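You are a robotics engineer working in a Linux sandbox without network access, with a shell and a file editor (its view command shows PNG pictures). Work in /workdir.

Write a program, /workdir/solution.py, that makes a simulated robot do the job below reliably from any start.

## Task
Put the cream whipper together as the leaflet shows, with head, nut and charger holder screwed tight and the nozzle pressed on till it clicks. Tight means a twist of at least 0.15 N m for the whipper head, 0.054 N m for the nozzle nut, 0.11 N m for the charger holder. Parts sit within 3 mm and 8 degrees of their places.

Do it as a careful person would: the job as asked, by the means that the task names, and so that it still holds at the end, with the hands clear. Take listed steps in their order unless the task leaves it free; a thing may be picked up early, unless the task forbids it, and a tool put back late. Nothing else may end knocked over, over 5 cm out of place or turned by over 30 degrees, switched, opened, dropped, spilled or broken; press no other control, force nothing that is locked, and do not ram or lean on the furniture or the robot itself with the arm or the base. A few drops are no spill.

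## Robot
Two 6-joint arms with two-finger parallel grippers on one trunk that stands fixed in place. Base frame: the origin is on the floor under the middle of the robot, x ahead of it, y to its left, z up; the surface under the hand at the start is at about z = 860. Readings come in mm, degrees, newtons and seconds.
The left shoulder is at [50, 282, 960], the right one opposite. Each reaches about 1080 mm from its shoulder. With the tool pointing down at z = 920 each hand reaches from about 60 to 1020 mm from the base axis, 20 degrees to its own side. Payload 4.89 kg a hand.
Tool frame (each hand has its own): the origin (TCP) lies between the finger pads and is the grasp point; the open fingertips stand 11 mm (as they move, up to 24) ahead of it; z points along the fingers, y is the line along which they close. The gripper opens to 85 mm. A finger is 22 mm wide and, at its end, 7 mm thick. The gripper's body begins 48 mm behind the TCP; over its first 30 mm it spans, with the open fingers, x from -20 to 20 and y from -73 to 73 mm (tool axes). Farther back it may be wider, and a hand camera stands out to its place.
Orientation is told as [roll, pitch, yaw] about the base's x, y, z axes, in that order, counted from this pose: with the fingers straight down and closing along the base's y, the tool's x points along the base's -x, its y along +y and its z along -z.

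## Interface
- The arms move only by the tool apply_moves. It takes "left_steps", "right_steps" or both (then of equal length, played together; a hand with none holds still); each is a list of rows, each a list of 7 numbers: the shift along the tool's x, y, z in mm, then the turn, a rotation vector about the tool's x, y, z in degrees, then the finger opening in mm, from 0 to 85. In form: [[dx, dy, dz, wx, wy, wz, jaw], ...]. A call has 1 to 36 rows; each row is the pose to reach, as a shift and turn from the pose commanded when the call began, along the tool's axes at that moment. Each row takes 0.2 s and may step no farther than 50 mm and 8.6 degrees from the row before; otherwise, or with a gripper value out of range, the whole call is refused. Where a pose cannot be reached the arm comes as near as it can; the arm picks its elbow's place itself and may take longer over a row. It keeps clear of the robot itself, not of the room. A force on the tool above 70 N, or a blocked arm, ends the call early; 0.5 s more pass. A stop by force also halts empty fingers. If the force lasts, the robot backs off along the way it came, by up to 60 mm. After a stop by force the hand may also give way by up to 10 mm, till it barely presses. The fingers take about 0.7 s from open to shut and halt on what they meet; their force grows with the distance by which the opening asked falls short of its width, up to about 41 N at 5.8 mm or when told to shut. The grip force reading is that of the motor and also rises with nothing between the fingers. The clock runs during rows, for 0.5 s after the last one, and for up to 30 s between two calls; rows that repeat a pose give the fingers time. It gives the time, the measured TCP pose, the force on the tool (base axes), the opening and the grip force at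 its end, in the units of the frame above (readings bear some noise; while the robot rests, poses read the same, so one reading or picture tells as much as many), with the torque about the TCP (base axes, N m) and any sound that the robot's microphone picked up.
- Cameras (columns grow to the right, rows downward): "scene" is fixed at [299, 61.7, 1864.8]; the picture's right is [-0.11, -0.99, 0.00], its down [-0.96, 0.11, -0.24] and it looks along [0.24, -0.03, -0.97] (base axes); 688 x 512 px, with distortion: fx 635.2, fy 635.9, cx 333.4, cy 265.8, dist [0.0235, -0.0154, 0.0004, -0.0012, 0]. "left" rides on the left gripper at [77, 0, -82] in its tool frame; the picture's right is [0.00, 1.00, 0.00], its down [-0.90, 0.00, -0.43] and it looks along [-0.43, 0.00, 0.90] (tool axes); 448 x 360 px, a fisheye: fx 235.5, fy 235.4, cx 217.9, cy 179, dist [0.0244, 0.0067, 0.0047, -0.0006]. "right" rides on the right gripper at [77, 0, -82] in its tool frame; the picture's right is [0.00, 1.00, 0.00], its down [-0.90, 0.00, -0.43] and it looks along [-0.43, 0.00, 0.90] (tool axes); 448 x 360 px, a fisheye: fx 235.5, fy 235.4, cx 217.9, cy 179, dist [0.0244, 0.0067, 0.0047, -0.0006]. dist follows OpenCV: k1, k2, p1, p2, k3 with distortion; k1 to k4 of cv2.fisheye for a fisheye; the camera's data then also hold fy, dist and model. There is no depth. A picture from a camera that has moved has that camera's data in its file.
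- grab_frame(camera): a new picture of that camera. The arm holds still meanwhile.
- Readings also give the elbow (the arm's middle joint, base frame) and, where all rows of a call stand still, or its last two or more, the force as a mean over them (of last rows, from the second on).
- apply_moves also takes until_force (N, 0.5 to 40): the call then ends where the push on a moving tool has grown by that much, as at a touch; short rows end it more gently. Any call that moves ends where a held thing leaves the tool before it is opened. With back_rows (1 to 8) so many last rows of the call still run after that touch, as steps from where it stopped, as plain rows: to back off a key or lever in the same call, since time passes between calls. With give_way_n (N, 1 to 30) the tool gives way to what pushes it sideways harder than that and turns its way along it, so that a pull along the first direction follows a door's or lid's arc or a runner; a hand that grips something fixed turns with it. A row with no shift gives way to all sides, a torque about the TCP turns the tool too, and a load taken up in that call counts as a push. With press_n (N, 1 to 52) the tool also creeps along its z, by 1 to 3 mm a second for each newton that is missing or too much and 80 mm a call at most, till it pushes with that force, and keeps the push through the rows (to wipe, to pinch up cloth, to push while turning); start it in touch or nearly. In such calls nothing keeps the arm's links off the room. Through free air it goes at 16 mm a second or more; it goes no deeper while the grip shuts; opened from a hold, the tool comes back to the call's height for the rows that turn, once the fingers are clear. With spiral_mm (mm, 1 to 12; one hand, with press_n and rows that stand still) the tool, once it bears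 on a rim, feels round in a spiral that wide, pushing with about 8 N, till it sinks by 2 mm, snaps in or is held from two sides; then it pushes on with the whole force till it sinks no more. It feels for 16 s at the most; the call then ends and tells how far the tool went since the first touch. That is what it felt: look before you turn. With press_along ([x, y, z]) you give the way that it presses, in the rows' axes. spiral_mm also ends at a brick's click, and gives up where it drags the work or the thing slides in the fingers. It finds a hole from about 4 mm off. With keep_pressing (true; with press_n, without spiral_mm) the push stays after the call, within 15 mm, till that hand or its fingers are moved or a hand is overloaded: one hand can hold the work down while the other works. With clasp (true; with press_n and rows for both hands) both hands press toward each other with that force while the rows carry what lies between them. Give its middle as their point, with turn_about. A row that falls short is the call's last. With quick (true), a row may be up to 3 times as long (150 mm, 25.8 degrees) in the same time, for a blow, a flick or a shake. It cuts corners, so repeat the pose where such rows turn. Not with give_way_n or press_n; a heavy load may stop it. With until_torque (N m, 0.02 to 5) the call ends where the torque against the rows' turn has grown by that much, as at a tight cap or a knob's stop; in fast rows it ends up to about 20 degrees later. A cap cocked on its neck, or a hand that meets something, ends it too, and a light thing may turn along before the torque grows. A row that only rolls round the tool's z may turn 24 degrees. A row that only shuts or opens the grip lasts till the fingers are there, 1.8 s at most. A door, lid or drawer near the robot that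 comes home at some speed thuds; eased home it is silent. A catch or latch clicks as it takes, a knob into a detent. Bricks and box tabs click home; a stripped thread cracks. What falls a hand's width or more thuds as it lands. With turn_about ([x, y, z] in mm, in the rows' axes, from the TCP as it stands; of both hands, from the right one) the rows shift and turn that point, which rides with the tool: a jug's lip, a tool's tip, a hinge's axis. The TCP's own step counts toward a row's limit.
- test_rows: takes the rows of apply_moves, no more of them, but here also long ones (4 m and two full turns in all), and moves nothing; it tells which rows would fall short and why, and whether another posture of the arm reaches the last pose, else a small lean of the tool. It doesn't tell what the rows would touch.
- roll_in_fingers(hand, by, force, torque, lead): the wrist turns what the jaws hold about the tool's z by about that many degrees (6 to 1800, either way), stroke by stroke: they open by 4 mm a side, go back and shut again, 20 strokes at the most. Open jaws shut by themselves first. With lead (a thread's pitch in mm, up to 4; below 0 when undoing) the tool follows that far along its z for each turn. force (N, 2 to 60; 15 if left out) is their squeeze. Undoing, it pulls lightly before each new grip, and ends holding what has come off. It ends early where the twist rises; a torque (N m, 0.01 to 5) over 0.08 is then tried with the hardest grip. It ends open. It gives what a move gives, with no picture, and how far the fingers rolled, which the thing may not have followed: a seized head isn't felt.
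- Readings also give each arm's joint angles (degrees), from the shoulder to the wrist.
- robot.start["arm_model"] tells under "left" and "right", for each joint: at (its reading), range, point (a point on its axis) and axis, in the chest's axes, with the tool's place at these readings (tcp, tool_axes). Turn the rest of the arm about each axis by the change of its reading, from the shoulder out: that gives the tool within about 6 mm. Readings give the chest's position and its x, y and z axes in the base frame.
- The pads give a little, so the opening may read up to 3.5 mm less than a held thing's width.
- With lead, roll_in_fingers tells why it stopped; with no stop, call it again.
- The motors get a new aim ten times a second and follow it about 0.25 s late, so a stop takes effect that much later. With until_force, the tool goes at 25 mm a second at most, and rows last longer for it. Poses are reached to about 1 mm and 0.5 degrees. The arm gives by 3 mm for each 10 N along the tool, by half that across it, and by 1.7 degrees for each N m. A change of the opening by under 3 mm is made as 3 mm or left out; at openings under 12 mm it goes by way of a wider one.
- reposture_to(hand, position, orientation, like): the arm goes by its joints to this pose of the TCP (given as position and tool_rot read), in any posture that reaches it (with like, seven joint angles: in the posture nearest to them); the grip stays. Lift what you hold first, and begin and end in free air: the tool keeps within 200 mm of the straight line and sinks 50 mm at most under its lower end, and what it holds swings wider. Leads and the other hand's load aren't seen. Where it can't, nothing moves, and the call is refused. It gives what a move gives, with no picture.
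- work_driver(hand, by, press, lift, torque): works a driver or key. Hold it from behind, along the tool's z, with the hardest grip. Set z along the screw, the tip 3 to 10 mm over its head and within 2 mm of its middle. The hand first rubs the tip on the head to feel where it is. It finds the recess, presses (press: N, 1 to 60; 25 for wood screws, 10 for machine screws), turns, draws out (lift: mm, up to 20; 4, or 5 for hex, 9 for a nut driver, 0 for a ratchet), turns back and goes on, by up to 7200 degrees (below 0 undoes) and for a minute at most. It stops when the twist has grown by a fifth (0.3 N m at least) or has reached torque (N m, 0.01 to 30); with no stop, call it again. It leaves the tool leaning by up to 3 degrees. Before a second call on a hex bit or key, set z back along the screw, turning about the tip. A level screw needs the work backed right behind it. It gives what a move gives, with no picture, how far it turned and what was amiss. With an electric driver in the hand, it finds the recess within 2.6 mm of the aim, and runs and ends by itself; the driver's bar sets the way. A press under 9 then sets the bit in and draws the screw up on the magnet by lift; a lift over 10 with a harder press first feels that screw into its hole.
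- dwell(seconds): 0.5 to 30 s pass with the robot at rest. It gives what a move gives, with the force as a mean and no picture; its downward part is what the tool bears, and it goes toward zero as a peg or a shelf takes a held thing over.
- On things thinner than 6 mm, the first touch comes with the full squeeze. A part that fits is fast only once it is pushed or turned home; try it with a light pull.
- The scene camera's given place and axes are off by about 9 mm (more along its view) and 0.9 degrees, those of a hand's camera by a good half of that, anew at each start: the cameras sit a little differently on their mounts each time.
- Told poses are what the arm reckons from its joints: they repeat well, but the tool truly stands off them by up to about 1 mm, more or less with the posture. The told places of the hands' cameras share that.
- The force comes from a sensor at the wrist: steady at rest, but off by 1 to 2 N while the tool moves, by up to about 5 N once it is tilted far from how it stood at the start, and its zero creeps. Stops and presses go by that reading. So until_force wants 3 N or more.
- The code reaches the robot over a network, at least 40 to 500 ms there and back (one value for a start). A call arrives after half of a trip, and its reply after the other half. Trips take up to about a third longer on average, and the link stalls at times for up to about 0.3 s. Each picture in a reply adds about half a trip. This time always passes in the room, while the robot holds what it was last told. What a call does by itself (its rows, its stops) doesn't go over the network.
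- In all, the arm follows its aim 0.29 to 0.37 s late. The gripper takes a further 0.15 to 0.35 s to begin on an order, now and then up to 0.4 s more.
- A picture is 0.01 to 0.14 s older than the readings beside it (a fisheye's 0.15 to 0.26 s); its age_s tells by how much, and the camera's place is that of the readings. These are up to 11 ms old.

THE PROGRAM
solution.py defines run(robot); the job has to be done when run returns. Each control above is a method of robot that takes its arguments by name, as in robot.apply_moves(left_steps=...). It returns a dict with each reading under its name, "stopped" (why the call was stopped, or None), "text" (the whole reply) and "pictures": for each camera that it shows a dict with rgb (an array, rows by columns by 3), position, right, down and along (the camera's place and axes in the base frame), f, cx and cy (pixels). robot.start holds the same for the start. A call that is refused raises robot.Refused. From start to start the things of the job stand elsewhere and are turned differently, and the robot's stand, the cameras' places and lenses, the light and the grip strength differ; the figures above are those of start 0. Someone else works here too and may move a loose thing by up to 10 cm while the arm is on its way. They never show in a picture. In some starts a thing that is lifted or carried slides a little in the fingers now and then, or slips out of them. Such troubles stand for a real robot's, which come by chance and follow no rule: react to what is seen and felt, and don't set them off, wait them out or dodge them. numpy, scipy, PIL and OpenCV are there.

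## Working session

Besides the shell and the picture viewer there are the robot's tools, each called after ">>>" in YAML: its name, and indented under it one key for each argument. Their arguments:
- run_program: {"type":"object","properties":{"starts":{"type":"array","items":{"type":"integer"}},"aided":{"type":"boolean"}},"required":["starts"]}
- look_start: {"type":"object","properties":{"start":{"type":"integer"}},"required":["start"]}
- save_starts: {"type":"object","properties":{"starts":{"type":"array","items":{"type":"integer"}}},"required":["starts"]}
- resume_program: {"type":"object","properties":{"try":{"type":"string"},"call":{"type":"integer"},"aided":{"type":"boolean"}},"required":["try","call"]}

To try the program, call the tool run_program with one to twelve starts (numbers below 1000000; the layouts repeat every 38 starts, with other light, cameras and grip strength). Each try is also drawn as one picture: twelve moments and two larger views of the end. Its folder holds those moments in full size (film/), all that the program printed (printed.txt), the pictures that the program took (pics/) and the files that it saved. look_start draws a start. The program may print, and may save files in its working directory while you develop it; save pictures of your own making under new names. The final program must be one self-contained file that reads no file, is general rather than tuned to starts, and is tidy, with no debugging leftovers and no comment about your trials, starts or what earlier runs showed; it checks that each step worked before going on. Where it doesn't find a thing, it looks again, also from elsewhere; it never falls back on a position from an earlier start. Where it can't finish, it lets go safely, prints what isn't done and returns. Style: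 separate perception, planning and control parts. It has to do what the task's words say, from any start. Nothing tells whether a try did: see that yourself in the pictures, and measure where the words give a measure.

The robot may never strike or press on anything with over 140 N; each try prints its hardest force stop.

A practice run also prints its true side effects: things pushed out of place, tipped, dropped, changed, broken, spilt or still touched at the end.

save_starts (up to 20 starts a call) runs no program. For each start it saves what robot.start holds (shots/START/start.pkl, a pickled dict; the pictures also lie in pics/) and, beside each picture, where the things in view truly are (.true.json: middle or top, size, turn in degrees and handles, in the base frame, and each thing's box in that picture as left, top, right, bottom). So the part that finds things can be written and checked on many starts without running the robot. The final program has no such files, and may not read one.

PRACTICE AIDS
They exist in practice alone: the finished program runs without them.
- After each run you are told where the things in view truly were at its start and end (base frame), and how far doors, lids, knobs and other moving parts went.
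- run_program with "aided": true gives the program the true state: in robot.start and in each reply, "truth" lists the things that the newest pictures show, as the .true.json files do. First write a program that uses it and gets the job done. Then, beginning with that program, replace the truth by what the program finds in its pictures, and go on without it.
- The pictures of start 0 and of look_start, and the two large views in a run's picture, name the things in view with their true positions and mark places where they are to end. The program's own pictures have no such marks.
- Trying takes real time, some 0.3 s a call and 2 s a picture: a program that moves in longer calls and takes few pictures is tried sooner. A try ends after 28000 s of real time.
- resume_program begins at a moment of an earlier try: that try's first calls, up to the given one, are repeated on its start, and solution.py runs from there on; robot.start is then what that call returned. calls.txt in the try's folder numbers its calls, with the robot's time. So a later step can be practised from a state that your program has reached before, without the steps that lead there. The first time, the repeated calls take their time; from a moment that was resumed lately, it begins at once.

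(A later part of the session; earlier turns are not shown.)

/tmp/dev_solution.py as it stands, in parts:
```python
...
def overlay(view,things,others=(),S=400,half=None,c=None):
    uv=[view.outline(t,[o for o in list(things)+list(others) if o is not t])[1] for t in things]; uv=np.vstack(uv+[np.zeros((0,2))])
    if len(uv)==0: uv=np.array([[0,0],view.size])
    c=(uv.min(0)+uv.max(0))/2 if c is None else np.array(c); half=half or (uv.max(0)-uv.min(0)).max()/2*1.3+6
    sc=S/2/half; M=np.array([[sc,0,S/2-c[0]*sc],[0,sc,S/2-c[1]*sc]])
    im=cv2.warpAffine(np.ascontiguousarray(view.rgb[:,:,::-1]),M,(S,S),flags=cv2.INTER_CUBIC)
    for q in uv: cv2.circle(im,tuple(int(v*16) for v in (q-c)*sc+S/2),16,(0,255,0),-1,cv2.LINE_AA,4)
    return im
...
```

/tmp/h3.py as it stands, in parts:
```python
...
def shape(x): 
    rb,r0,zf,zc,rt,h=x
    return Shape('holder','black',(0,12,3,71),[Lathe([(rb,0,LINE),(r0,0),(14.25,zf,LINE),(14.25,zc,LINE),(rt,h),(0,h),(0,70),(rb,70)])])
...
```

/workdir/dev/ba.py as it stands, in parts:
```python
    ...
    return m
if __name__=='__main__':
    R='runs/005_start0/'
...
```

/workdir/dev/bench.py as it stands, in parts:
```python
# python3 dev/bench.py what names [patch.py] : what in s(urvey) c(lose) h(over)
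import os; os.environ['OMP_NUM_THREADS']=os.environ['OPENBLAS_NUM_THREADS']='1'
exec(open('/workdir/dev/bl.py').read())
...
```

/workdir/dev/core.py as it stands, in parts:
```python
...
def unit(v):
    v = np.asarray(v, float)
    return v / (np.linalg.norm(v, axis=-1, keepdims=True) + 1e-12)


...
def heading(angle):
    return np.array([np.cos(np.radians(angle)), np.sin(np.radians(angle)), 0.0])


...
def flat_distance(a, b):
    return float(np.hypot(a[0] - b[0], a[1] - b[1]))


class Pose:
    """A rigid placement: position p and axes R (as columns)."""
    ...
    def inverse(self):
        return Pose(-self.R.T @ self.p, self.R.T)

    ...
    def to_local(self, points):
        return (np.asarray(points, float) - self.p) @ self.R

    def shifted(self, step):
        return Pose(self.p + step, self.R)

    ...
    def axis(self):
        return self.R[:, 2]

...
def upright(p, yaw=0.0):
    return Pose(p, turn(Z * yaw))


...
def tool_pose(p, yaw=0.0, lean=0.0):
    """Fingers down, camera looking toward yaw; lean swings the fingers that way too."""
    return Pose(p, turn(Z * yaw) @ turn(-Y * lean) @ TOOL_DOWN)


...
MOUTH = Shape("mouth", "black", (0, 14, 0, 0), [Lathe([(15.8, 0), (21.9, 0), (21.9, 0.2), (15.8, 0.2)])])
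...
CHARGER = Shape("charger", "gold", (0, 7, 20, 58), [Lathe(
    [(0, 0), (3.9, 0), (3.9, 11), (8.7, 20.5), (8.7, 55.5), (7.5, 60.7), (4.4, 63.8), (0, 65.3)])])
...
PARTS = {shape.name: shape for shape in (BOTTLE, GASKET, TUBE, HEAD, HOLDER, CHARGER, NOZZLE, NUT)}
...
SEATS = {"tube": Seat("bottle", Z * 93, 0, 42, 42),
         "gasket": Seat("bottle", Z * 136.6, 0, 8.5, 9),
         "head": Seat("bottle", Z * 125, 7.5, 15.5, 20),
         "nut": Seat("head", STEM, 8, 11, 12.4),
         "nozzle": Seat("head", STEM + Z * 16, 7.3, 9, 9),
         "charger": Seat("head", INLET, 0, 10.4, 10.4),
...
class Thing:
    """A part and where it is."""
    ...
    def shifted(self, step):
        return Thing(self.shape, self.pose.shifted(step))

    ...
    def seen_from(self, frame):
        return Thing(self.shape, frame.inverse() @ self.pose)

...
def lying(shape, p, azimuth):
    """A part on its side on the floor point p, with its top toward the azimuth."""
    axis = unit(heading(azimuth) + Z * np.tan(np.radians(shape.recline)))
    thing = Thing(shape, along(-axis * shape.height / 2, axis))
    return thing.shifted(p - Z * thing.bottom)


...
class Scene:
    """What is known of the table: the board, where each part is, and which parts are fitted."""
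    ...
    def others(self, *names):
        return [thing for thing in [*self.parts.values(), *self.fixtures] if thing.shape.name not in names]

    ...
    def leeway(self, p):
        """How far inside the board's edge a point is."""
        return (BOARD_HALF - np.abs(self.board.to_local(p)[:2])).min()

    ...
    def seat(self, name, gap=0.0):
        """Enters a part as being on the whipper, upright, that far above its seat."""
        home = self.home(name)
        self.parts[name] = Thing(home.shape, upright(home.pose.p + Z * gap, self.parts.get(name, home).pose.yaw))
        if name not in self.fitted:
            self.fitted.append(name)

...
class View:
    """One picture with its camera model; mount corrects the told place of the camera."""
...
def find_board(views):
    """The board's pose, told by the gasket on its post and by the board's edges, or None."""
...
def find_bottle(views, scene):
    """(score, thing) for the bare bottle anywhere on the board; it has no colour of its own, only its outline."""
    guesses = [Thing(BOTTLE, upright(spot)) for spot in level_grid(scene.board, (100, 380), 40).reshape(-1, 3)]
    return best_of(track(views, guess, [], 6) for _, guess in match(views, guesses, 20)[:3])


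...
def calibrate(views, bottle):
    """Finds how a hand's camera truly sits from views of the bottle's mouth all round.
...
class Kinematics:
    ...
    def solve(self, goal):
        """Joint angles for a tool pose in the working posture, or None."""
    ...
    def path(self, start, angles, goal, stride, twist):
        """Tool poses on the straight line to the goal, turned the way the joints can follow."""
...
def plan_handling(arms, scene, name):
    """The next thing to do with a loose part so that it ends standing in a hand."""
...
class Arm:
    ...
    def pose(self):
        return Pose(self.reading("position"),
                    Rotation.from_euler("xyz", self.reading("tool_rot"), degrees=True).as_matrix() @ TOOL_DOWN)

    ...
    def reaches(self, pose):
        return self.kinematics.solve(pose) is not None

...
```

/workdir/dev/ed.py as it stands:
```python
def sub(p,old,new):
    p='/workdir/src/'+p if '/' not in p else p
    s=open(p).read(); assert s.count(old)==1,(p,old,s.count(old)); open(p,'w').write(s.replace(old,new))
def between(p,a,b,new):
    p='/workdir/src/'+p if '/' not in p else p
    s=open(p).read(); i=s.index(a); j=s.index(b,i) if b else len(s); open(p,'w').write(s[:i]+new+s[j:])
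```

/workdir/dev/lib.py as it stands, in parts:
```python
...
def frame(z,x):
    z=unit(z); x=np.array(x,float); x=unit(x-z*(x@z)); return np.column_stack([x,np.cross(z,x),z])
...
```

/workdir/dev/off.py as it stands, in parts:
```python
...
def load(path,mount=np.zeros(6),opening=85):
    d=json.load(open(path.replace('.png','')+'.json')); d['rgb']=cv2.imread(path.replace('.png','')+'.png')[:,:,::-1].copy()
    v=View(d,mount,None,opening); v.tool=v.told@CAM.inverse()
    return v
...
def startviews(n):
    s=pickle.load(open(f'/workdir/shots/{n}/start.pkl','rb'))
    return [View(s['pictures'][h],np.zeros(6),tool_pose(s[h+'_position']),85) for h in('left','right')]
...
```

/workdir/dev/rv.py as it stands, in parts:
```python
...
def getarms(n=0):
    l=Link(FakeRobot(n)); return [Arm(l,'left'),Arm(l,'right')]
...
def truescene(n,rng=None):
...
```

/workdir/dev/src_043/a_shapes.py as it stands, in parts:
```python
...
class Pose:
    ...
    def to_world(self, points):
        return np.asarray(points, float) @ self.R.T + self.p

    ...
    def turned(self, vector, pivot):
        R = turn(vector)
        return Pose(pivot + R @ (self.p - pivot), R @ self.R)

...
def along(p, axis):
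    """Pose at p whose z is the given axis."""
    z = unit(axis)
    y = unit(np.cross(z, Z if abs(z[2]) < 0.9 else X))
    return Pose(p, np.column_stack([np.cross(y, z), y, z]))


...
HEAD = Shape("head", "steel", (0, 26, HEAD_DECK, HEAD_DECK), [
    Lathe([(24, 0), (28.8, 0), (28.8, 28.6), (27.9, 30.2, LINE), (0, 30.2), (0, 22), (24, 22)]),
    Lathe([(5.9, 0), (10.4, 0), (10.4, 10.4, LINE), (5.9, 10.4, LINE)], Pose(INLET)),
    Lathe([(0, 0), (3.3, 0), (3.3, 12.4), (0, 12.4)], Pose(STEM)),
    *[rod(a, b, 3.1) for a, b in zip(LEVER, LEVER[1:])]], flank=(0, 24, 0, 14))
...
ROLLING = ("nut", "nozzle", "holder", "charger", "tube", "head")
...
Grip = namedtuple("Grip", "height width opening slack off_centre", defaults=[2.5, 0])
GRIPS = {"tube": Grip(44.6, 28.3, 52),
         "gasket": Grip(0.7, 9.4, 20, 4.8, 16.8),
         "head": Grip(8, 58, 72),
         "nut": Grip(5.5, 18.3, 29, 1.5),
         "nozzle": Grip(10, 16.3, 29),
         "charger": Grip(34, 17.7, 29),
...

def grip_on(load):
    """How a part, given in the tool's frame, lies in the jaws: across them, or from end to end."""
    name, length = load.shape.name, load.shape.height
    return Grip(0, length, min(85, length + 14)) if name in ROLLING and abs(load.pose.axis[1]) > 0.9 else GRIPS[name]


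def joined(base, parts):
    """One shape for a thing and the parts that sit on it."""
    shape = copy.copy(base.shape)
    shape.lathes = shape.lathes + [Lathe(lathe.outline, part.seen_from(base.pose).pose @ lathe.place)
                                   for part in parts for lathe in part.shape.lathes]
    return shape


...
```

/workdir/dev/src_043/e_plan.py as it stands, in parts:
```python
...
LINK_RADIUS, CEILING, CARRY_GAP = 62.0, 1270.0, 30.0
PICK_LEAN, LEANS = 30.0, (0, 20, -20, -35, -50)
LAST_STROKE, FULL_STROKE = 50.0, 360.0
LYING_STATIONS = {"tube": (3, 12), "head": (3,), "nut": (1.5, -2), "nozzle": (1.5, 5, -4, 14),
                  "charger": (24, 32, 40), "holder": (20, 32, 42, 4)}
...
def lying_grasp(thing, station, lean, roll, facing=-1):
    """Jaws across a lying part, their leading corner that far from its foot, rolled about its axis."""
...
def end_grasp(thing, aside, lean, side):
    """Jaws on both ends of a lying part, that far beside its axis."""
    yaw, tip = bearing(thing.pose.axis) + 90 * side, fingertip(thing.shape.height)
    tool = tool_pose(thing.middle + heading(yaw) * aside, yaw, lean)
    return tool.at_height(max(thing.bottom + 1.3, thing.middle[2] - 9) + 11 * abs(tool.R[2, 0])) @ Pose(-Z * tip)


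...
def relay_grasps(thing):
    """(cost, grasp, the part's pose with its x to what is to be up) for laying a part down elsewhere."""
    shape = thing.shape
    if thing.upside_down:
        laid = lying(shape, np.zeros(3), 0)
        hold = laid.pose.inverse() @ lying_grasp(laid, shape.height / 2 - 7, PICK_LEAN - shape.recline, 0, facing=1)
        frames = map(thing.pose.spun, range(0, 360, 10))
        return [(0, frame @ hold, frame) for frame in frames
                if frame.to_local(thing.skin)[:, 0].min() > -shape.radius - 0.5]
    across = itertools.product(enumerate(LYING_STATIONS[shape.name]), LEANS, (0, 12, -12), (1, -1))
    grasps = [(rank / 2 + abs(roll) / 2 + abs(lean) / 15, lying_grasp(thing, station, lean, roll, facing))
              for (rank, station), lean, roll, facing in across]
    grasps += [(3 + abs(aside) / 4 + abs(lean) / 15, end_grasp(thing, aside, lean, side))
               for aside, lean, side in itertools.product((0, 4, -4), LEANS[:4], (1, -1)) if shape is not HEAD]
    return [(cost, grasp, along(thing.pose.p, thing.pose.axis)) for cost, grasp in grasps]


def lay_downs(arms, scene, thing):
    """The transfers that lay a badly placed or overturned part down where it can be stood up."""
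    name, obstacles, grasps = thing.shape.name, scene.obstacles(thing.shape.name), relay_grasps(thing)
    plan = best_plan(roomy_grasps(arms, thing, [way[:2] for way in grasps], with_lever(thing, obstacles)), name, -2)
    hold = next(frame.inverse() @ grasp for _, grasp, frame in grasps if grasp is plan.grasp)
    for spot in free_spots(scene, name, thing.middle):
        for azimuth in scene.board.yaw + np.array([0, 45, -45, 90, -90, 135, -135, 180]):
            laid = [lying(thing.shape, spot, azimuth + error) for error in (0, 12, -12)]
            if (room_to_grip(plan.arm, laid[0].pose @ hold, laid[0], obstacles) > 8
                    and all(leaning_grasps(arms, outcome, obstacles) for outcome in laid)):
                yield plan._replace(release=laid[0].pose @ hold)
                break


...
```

```bash
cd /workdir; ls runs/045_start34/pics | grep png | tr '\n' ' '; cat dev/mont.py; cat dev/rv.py
```

```text
000_left.png 000_right.png 000_scene.png 001_left.png 002_right.png 007_left.png 009_left.png 011_left.png 015_right.png 017_right.png 020_right.png 023_right.png 025_right.png 028_right.png 032_left.png 035_left.png 037_left.png 041_right.png 043_right.png 046_right.png 049_right.png 051_right.png 054_right.png 058_left.png 060_left.png 063_left.png 067_right.png 069_right.png 071_right.png 074_right.png 076_right.png 079_right.png import sys,pickle,cv2,numpy as np
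# mont.py out cols scale [crop x0,y0,x1,y1] files...
out,cols,sc=sys.argv[1],int(sys.argv[2]),float(sys.argv[3]); fs=sys.argv[4:]; crop=None
if ',' in fs[0]: crop=[int(v) for v in fs[0].split(',')]; fs=fs[1:]
ims=[]
for f in fs:
    im=pickle.load(open(f,'rb'))['pic']['rgb'][:,:,::-1] if f.endswith('pkl') else cv2.imread(f)
    if crop: im=im[crop[1]:crop[3],crop[0]:crop[2]]
    im=cv2.resize(np.ascontiguousarray(im),None,fx=sc,fy=sc,interpolation=cv2.INTER_CUBIC)
    cv2.putText(im,f.split('/')[-1][:-4],(4,14),0,.5,(0,255,255),1); ims.append(im)
h=max(i.shape[0] for i in ims); w=max(i.shape[1] for i in ims)
W=np.zeros((h*((len(ims)+cols-1)//cols),w*cols,3),np.uint8)
for i,im in enumerate(ims): W[h*(i//cols):h*(i//cols)+im.shape[0],w*(i%cols):w*(i%cols)+im.shape[1]]=im
cv2.imwrite(out,W)
exec(open('/workdir/dev/off.py').read())
def runviews(run):
    V=pickle.load(open(f'/workdir/runs/{run}/views.pkl','rb')); return {d['n']:d for d in V}
def getview(run,d):
    f=glob.glob(f"/workdir/runs/{run}/pics/*_{d['arm']}.png"); V=[x['n'] for x in runviews(run).values()]
    fs=sorted((x for x in glob.glob(f"/workdir/runs/{run}/pics/*.png") if not x.split('/')[-1].startswith('000')),key=lambda x:int(x.split('/')[-1].split('_')[0]))
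    p=fs[V.index(d['n'])]; assert d['arm'] in p
    pic=json.load(open(p[:-4]+'.json')); pic['rgb']=cv2.imread(p)[:,:,::-1].copy()
    v=View(pic,d['mount'],Pose(*d['tool']),d['opening']); v.n=d['n']; return v
def getscene(d):
    s=Scene(Pose(*d['board'])); s.parts={k:Thing(PARTS[k],Pose(*p)) for k,p in d['parts'].items()}; s.fitted=list(d['fitted']); return s
def getload(d): return d['load'] and Thing(PARTS[d['load'][0]],Pose(*d['load'][1:]))
class FakeRobot:
    def __init__(s,n): s.start=pickle.load(open(f'/workdir/shots/{n%38}/start.pkl','rb'))
def getarms(n=0):
    l=Link(FakeRobot(n)); return [Arm(l,'left'),Arm(l,'right')]
def ps(p): return p and f"{np.round(p.p,1)} yaw{bearing(-p.R[:,0]):.0f} ax{np.round(p.axis,2)}"
def truescene(n,rng=None):
    T=starttruth(n); rng=rng or np.random.default_rng(n); s=Scene(find_board(startviews(n)))
    for k,N in NAMES.items():
        if N not in T: continue
        t=T[N]; p=np.array([*t['centre'][:2],872. if t['centre'][2]-PARTS[k].height/2>866 or k in('nut','nozzle','holder') else 860])
        if k in('nut','nozzle','holder'): s.parts[k]=lying(PARTS[k],p,rng.uniform(0,360))
        elif k=='head': s.parts[k]=Thing(HEAD,upright(p-8*heading(t['yaw']+90),t['yaw']))
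        else: s.parts[k]=Thing(PARTS[k],upright(p+Z*18*(k=='gasket')))
    return s
```

View /workdir/runs/045_start34/film.png

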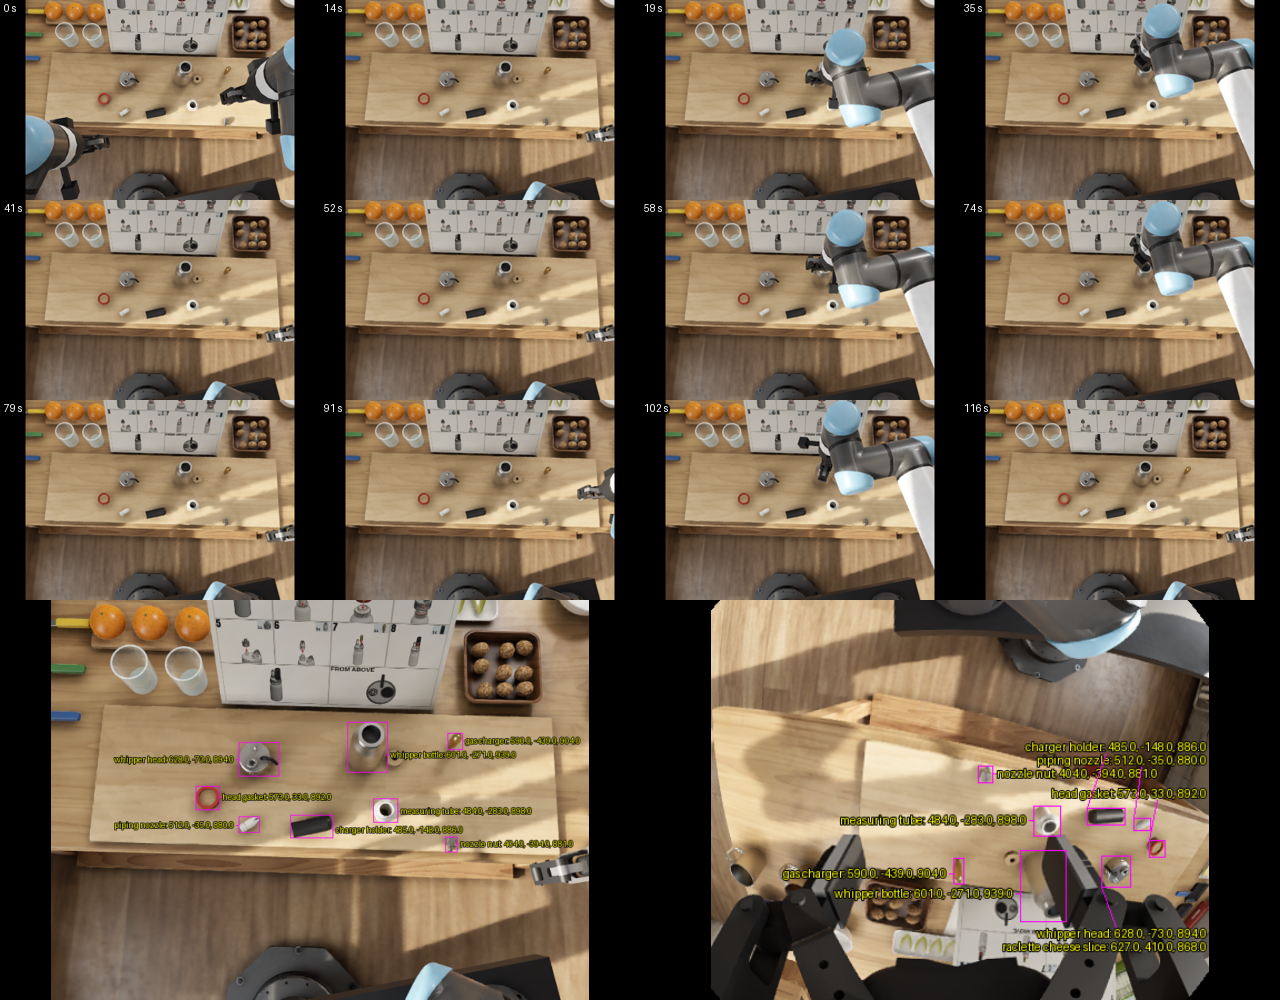

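View /workdir/runs/045_start37/film.png

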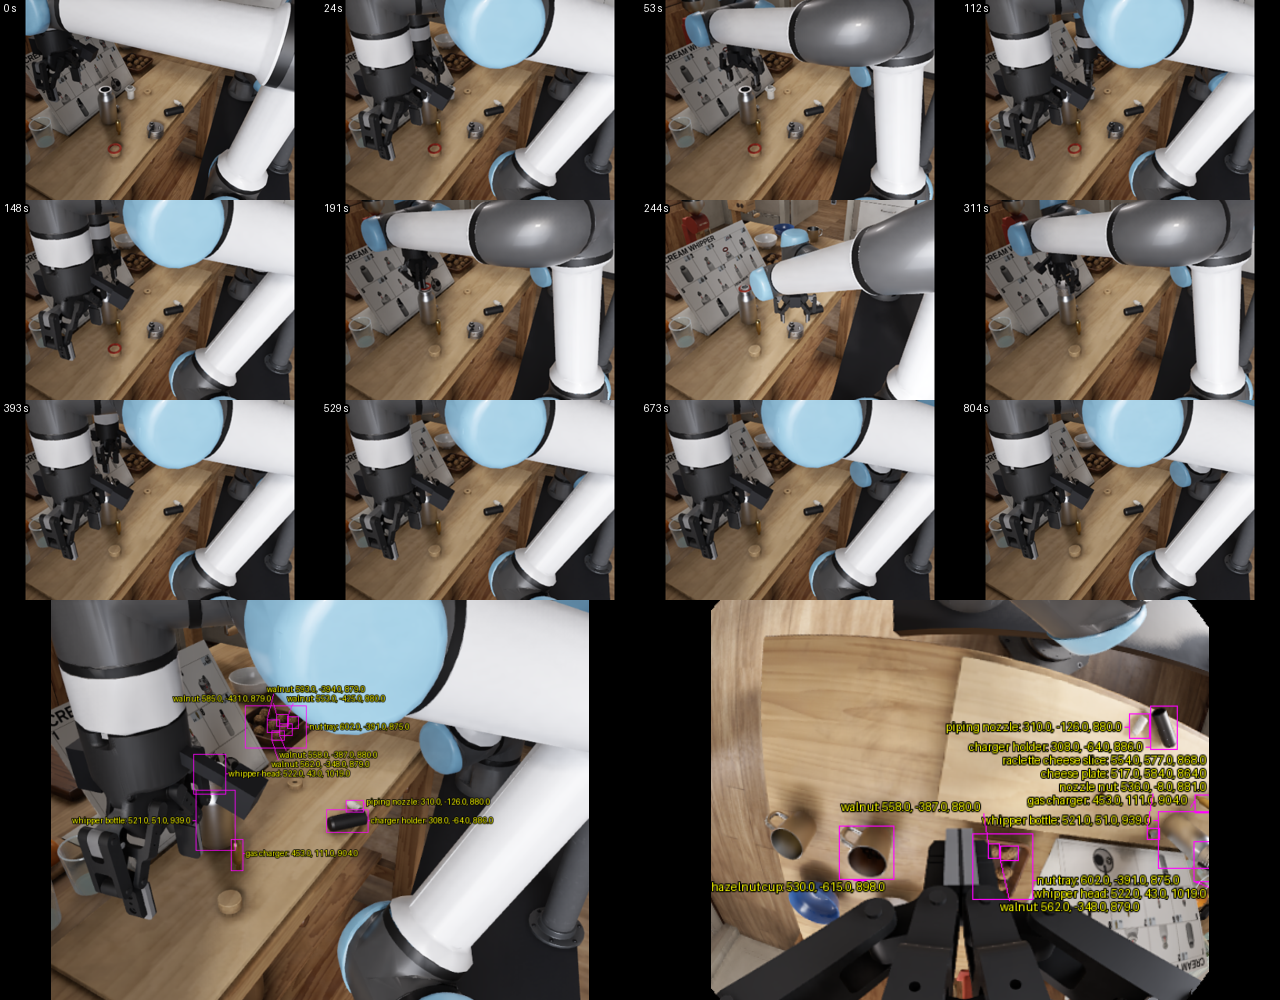

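```bash
cd /workdir && cat dev/off.py; cat runs/045_start34/pics/023_right.json; cat >> dev/rv.py <<'E'

CAM=Pose([77,0,-82],np.column_stack([[0,1,0],unit([-.9,0,-.43]),unit([-.43,0,.9])]))
def picview(run,n,mount=np.zeros(6),opening=85):
    p=glob.glob(f'/workdir/runs/{run}/pics/{n:03d}_*t.png')[0]; pic=json.load(open(p[:-4]+'.json')); pic['rgb']=cv2.imread(p)[:,:,::-1].copy()
    v=View(pic,mount,Pose(),opening); v.tool=v.told@CAM.inverse(); v.n=n; return v
E
cat > /tmp/c1.py <<'E'
exec(open('/workdir/dev/rv.py').read())
R='045_start34'; ims=[]
s=Scene(find_board([picview(R,1),picview(R,2)])); print(s.board.p,s.board.yaw)
for sw,cl in (((15,17,20),(23,25,28)),((41,43,46),(49,51,54)),((67,69,71),(74,76,79))):
    x,b=find_bottle([picview(R,n) for n in sw],s); vs=[picview(R,n) for n in cl]
    m,bb,share=calibrate(vs,b); print(x,b.pose.p,m,bb.pose.p,share)
    ims.append(np.hstack([overlay(v,[Thing(MOUTH,bb.pose.shifted(Z*135))],S=330,half=75) for v in vs]))
cv2.imwrite('/tmp/c1.png',np.vstack(ims[:2]))
E
python3 /tmp/c1.py; grep -h calibrate runs/0[34]*/log.txt | sed -E 's/.*\] ([0-9.]+) bottle.*/\1/' | sort -n | head -12 | tr '\n' ' '
```

```text
import sys,json,glob,pickle,time; sys.path.insert(0,'/workdir/dev')
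exec(open('/workdir/dev/core.py').read()); exec(open('/workdir/dev/dbg.py').read())
CAM=Pose([77,0,-82],np.column_stack([[0,1,0],unit([-.903,0,-.43]),unit([-.43,0,.903])]))
def load(path,mount=np.zeros(6),opening=85):
    d=json.load(open(path.replace('.png','')+'.json')); d['rgb']=cv2.imread(path.replace('.png','')+'.png')[:,:,::-1].copy()
    v=View(d,mount,None,opening); v.tool=v.told@CAM.inverse()
    return v
def dataset(n):
    f=glob.glob(f'/workdir/runs/*_start{n}/data.pkl'); return pickle.load(open(sorted(f)[-1],'rb'))
def asview(d,mount=np.zeros(6)):
    return View(d['pic'],mount,Pose(*d['tool']) if d['tool'] else None,d['opening'])
def startviews(n):
    s=pickle.load(open(f'/workdir/shots/{n}/start.pkl','rb'))
    return [View(s['pictures'][h],np.zeros(6),tool_pose(s[h+'_position']),85) for h in('left','right')]
def starttruth(n):
    T={}
    for f in glob.glob(f'/workdir/shots/{n}/pics/*.true.json'):
        d=json.load(open(f)); d=d if isinstance(d,list) else d.get('things') or list(d.values())[0]
        for t in d: T[t['name']]=t
    return T
SETS=[38,39,40,41,43,44,45,46,47]
SHAPES={s.name:s for s in (BOTTLE,TUBE,GASKET,HEAD,NUT,NOZZLE,CHARGER,HOLDER)}
{"position": [631.2, -205.6, 1128.5], "right": [0.88, -0.4749, -0.0018], "down": [-0.4288, -0.7963, 0.4268], "along": [-0.2041, -0.3748, -0.9044], "f": 235.5, "cx": 217.9, "cy": 179.0, "fy": 235.4, "dist": [0.0244, 0.0067, 0.0047, -0.0006], "model": "fisheye", "age_s": 0.212}[ 567.28 -201.47  872.  ] -12.750000000000002
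0.5129426310801635 [ 595.31 -271.77  872.  ] [ 0.48  4.2  -1.33 -0.39  0.01 -0.  ] [ 601.06 -271.28  872.  ] 0.8713191774054438
0.5758816662923335 [ 595.83 -271.89  872.  ] [ 0.17  3.98 -1.27 -0.44  0.14  0.05] [ 601.17 -271.3   872.  ] 0.862792161023388
0.4531237921239132 [ 592.84 -271.26  872.  ] [ 0.66  4.82 -1.25 -0.27 -0.01  0.06] [ 600.95 -271.04  872.  ] 0.8050027973303742
0.75 0.75 0.76 0.76 0.78 0.78 0.79 0.79 0.79 0.79 0.80 0.80 
```

View /tmp/c1.png

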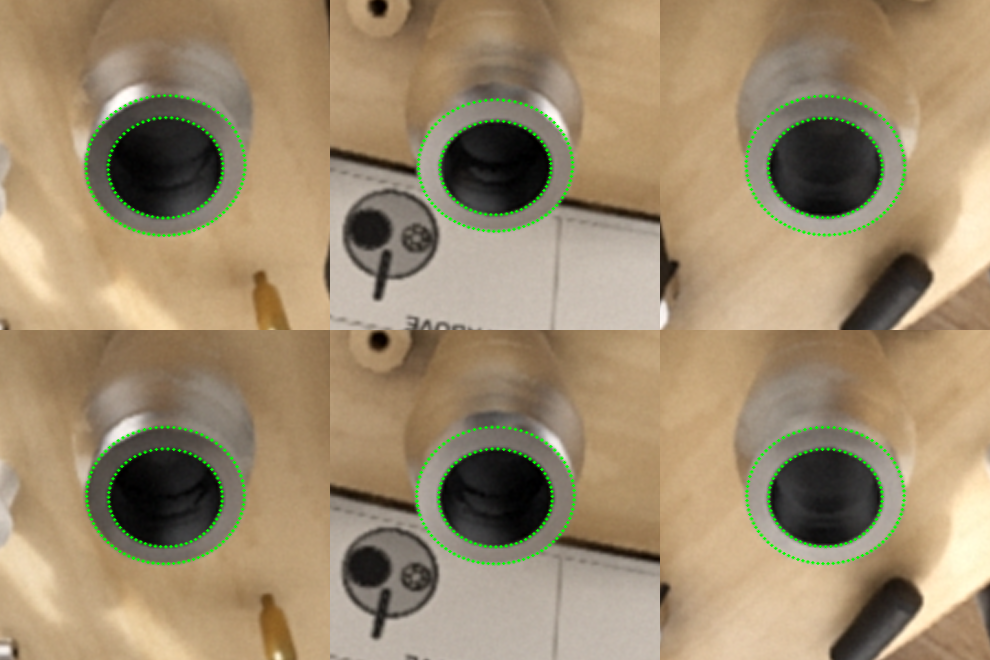

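```bash
cd /workdir && sed -i '/^CAM=Pose(\[77,0,-82\],np.column_stack(\[\[0,1,0\],unit(\[-.9,0/d' dev/rv.py && cat > /tmp/c2.py <<'E'
exec(open('/workdir/dev/rv.py').read())
L,R=getarms(0); print(L.kinematics.limits)
for z in (1047,900):
  print(z)
  for x in range(750,249,-50): print(x,''.join('#' if L.reaches(tool_pose([x,y,z])) else '.' for y in range(700,-701,-25)))
  print('    '+''.join('|' if y%100==0 and y else '0' if y==0 else ' ' for y in range(700,-701,-25)))
print(L.kinematics.solve(tool_pose([601,-200,1047])),L.kinematics.solve(tool_pose([601,-250,1047])))
E
python3 /tmp/c2.py
```

```text
[[-170.  170.]
 [ -95.  112.]
 [   2.  164.]
 [ -66.  273.]
 [-170.  170.]
 [-175.  175.]]
1047
750 ################################.........................
700 ##################################.......................
650 ####################################.....................
600 ######################################...................
550 #######################################..................
500 #########################################................
450 ##########################################...............
400 ###########################################..............
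350 ############################################.............
300 ############################################.............
250 #############################################............
    |   |   |   |   |   |   |   0   |   |   |   |   |   |   |
900
750 ###################################......................
700 #####################################....................
650 #######################################..................
600 ########################################.................
550 ##########################################...............
500 ###########################################..............
450 ############################################.............
400 #############################################............
350 ##############################################...........
300 #########......###############################...........
250 #####.............#############################..........
    |   |   |   |   |   |   |   0   |   |   |   |   |   |   |
[39.52 49.6  32.54 82.14 90.   39.52] None
```

>>> save_starts:
  starts: [20,21,22,23,24,25,26,27,28,29,30,31,32,33,34,35,36,37]

```text
shots/20: start.pkl, pics/000_scene.true.json, pics/000_right.true.json, pics/000_left.true.json
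shots/21: start.pkl, pics/000_scene.true.json, pics/000_right.true.json, pics/000_left.true.json
shots/22: start.pkl, pics/000_scene.true.json, pics/000_right.true.json, pics/000_left.true.json
shots/23: start.pkl, pics/000_scene.true.json, pics/000_right.true.json, pics/000_left.true.json
shots/24: start.pkl, pics/000_scene.true.json, pics/000_right.true.json, pics/000_left.true.json
shots/25: start.pkl, pics/000_scene.true.json, pics/000_right.true.json, pics/000_left.true.json
shots/26: start.pkl, pics/000_scene.true.json, pics/000_right.true.json, pics/000_left.true.json
shots/27: start.pkl, pics/000_scene.true.json, pics/000_right.true.json, pics/000_left.true.json
shots/28: start.pkl, pics/000_scene.true.json, pics/000_right.true.json, pics/000_left.true.json
shots/29: start.pkl, pics/000_scene.true.json, pics/000_right.true.json, pics/000_left.true.json
shots/30: start.pkl, pics/000_scene.true.json, pics/000_right.true.json, pics/000_left.true.json
shots/31: start.pkl, pics/000_scene.true.json, pics/000_right.true.json, pics/000_left.true.json
shots/32: start.pkl, pics/000_scene.true.json, pics/000_right.true.json, pics/000_left.true.json
shots/33: start.pkl, pics/000_scene.true.json, pics/000_right.true.json, pics/000_left.true.json
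shots/34: start.pkl, pics/000_scene.true.json, pics/000_right.true.json, pics/000_left.true.json
shots/35: start.pkl, pics/000_scene.true.json, pics/000_right.true.json, pics/000_left.true.json
shots/36: start.pkl, pics/000_scene.true.json, pics/000_right.true.json, pics/000_left.true.json
shots/37: start.pkl, pics/000_scene.true.json, pics/000_right.true.json, pics/000_left.true.json
```

```bash
cd /workdir && cat > dev/drop.py <<'E'
# python3 dev/drop.py a b [only failures file]: planner on parts fallen near the whipper
import os; os.environ['OMP_NUM_THREADS']=os.environ['OPENBLAS_NUM_THREADS']='1'
exec(open('/workdir/dev/rv.py').read()); cv2.setNumThreads(1)
import multiprocessing as mp
if not os.path.exists('/tmp/boards.pkl'): pickle.dump({n:(lambda b:b and (b.p,b.R))(find_board(startviews(n))) for n in range(38)},open('/tmp/boards.pkl','wb'))
BO=pickle.load(open('/tmp/boards.pkl','rb')); startviews=lambda n:n; find_board=lambda n:Pose(*BO[n])
def make(k):
    rng=np.random.default_rng(k); n=k%38 if k%5 else 37
    if BO[n] is None: return
    s=truescene(n,rng); name=rng.choice(['nut','nut','nozzle','nozzle','charger','holder','tube','gasket','head'])
    if len(s.parts)<8: return
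    for q in list(SEATS)[:list(SEATS).index(name)]: s.parts[q]=Thing(PARTS[q],upright([0,0,0],rng.uniform(0,360))); s.seat(q)
    O=np.vstack([t.skin for t in s.others(name)])
    while True:
        p=s.parts['bottle'].pose.p+heading(rng.uniform(0,360))*rng.uniform(40,100); az=rng.uniform(0,360)
        t=Thing(PARTS[name],upright(p,az)) if name in('gasket','head') or name!='charger' and rng.random()<.2 else lying(PARTS[name],p,az)
        if s.leeway(p)>8 and cdist(t.skin,O).min()>1.5 and cdist(t.skin,s.surroundings).min()>6: break
    s.parts[name]=t; return n,name,s
def one(k):
    m=make(k)
    if not m: return
    n,name,s=m; arms=getarms(n); t=s.parts[name]; t0=time.time()
    try: p=plan_handling(arms,s,name); r=f'ok {p.merit:.1f} slant{abs(t.seen_from(p.grasp).pose.axis[1]):.1f}'
    except Setback as e: r='!! '+str(e)
    return k,n,name,'S' if t.standing else 'L',round(flat_distance(t.middle,s.parts['bottle'].middle)),round(s.board.to_local(t.middle)[0]),r,round(time.time()-t0)
if __name__=='__main__':
    ks=eval(sys.argv[1])
    with mp.Pool(2) as P: R=[r for r in P.map(one,ks,1) if r]
    bad=[r for r in R if '!!' in r[6]]
    for r in (R if len(R)<30 else bad): print(*r)
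    print(len(bad),'of',len(R),[r[0] for r in bad],'max s',max(r[-1] for r in R),'no board',[n for n in BO if BO[n] is None])
    pickle.dump(R,open('/tmp/drop.pkl','wb'))
E
time python3 dev/drop.py 'range(260)'
```

```text
15 37 nut L 67 30 !! no hand gets at the nut 2
16 16 charger L 51 22 !! no hand gets at the charger 3
34 34 nut L 71 114 !! no hand gets at the nut 1
50 37 nozzle L 56 26 !! no hand gets at the nozzle 3
69 31 nozzle L 81 126 !! no hand gets at the nozzle 3
70 37 nut L 50 42 !! no hand gets at the nut 1
75 37 nozzle L 51 28 !! no hand gets at the nozzle 2
102 26 nozzle L 55 109 !! no hand gets at the nozzle 2
113 37 nozzle L 51 115 !! no hand gets at the nozzle 2
153 1 charger L 63 95 !! no hand gets at the charger 2
155 37 nozzle L 59 34 !! no hand gets at the nozzle 3
169 17 nozzle L 46 -44 !! no hand gets at the nozzle 2
177 25 nut S 49 120 !! no hand gets at the nut 2
194 4 nozzle S 65 124 !! no hand gets at the nozzle 3
205 37 gasket S 98 -7 !! no hand gets at the gasket 3
15 of 260 [15, 16, 34, 50, 69, 70, 75, 102, 113, 153, 155, 169, 177, 194, 205] max s 17 no board []
real	4m28.991s
user	8m24.059s
sys	0m2.595s
```

```bash
cd /workdir && python3 - <<'E'
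exec(open('dev/ed.py').read())
between('a_shapes.py','def grip_on(load):','def joined(','''def grip_on(load):
    """How a part, given in the tool's frame, lies in the jaws: across them, aslant, or from end to end."""
    grip, length = GRIPS[load.shape.name], load.shape.height
    slant = abs(load.pose.axis[1]) if load.shape.name in ROLLING else 0
    if slant > 0.9:
        return Grip(0, length, min(85, length + 14))
    if slant > 0.2:
        return grip._replace(opening=min(85, grip.opening + min(length / 2, 26) * slant), slack=grip.slack + 9 * slant)
    return grip


''')
between('e_plan.py','    across = itertools.product(enumerate(LYING','def lay_downs(','''    frame, ways = along(thing.pose.p, thing.pose.axis), []
    for (rank, station), skew in itertools.product(enumerate(LYING_STATIONS[shape.name]), SKEWS):
        squared = Thing(shape, frame.turned(Z * skew, frame.to_world(Z * (station + 9))))
        ways += [(rank / 2 + abs(roll) / 2 + abs(lean) / 15 + abs(skew) / 4,
                  lying_grasp(squared, station, lean, roll, facing), squared.pose)
                 for lean, roll, facing in itertools.product(LEANS, (0, 12, -12), (1, -1))]
    return ways + [(3 + abs(aside) / 4 + abs(lean) / 15, end_grasp(thing, aside, lean, side), frame)
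                   for aside, lean, side in itertools.product((0, 4, -4), LEANS, (1, -1)) if shape is not HEAD]


''')
sub('e_plan.py','''    """(cost, grasp, the part's pose with its x to what is to be up) for laying a part down elsewhere."""
''','''    """(cost, grasp, the part's pose with its x to what is to be up) for laying a part down elsewhere.

    Jaws that come down askew turn the part square to them as they shut.
    """
''')
sub('e_plan.py','PICK_LEAN, LEANS = 30.0, (0, 20, -20, -35, -50)','PICK_LEAN, LEANS, SKEWS = 30.0, (0, 20, -20, -35, -50), (0, 18, -18, 36, -36)')
E
python3 dev/build.py dbg.py log.py; python3 dev/check.py; time python3 dev/drop.py '[15, 16, 34, 50, 69, 70, 75, 102, 113, 153, 155, 169, 177, 194, 205]'
```

```text
checked 2146 lines
15 37 nut L 67 30 !! no hand gets at the nut 6
16 16 charger L 51 22 !! no hand gets at the charger 9
34 34 nut L 71 114 !! no hand gets at the nut 4
50 37 nozzle L 56 26 !! no hand gets at the nozzle 10
69 31 nozzle L 81 126 !! no hand gets at the nozzle 8
70 37 nut L 50 42 !! no hand gets at the nut 4
75 37 nozzle L 51 28 ok -0.1 slant0.3 6
102 26 nozzle L 55 109 !! no hand gets at the nozzle 8
113 37 nozzle L 51 115 !! no hand gets at the nozzle 7
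153 1 charger L 63 95 ok -1.1 slant0.6 6
155 37 nozzle L 59 34 !! no hand gets at the nozzle 8
169 17 nozzle L 46 -44 ok 2.0 slant1.0 3
177 25 nut S 49 120 !! no hand gets at the nut 2
194 4 nozzle S 65 124 !! no hand gets at the nozzle 2
205 37 gasket S 98 -7 !! no hand gets at the gasket 3
12 of 15 [15, 16, 34, 50, 69, 70, 102, 113, 155, 177, 194, 205] max s 10 no board []
real	0m45.692s
user	1m28.066s
sys	0m0.076s
```

```bash
cd /workdir && cat > /tmp/d1.py <<'E'
import sys; ks=eval(sys.argv[1]); __name__='x'
exec(open('/workdir/dev/drop.py').read()); ims=[]
for k in ks:
    n,name,s=make(k); im=np.full((300,300,3),255,np.uint8); c=s.parts['bottle'].pose.p
    def dots(P,col):
        for p in P:
            u,v=int(150-(p[1]-c[1])),int(150-(p[0]-c[0]))
            if 0<=u<300 and 0<=v<300: cv2.circle(im,(u,v),1,col,-1)
    dots(s.surroundings,(200,200,200))
    for t in s.others(name): dots(t.skin,(0,160,220) if t.shape is CHARGER else (90,90,90))
    dots(s.parts[name].skin,(0,0,255)); cv2.putText(im,f'{k} L{n} {name}',(3,292),0,.5,(0,0,0)); cv2.rectangle(im,(0,0),(299,299),(0,0,0)); ims.append(im)
ims+=[ims[0]*0]*(-len(ims)%4)
cv2.imwrite('/tmp/d1.png',np.vstack([np.hstack(ims[i:i+4]) for i in range(0,len(ims),4)]))
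E
python3 /tmp/d1.py '[15, 16, 34, 50, 69, 70, 102, 113, 155, 177, 194, 205]'
```

```text
(no output)
```

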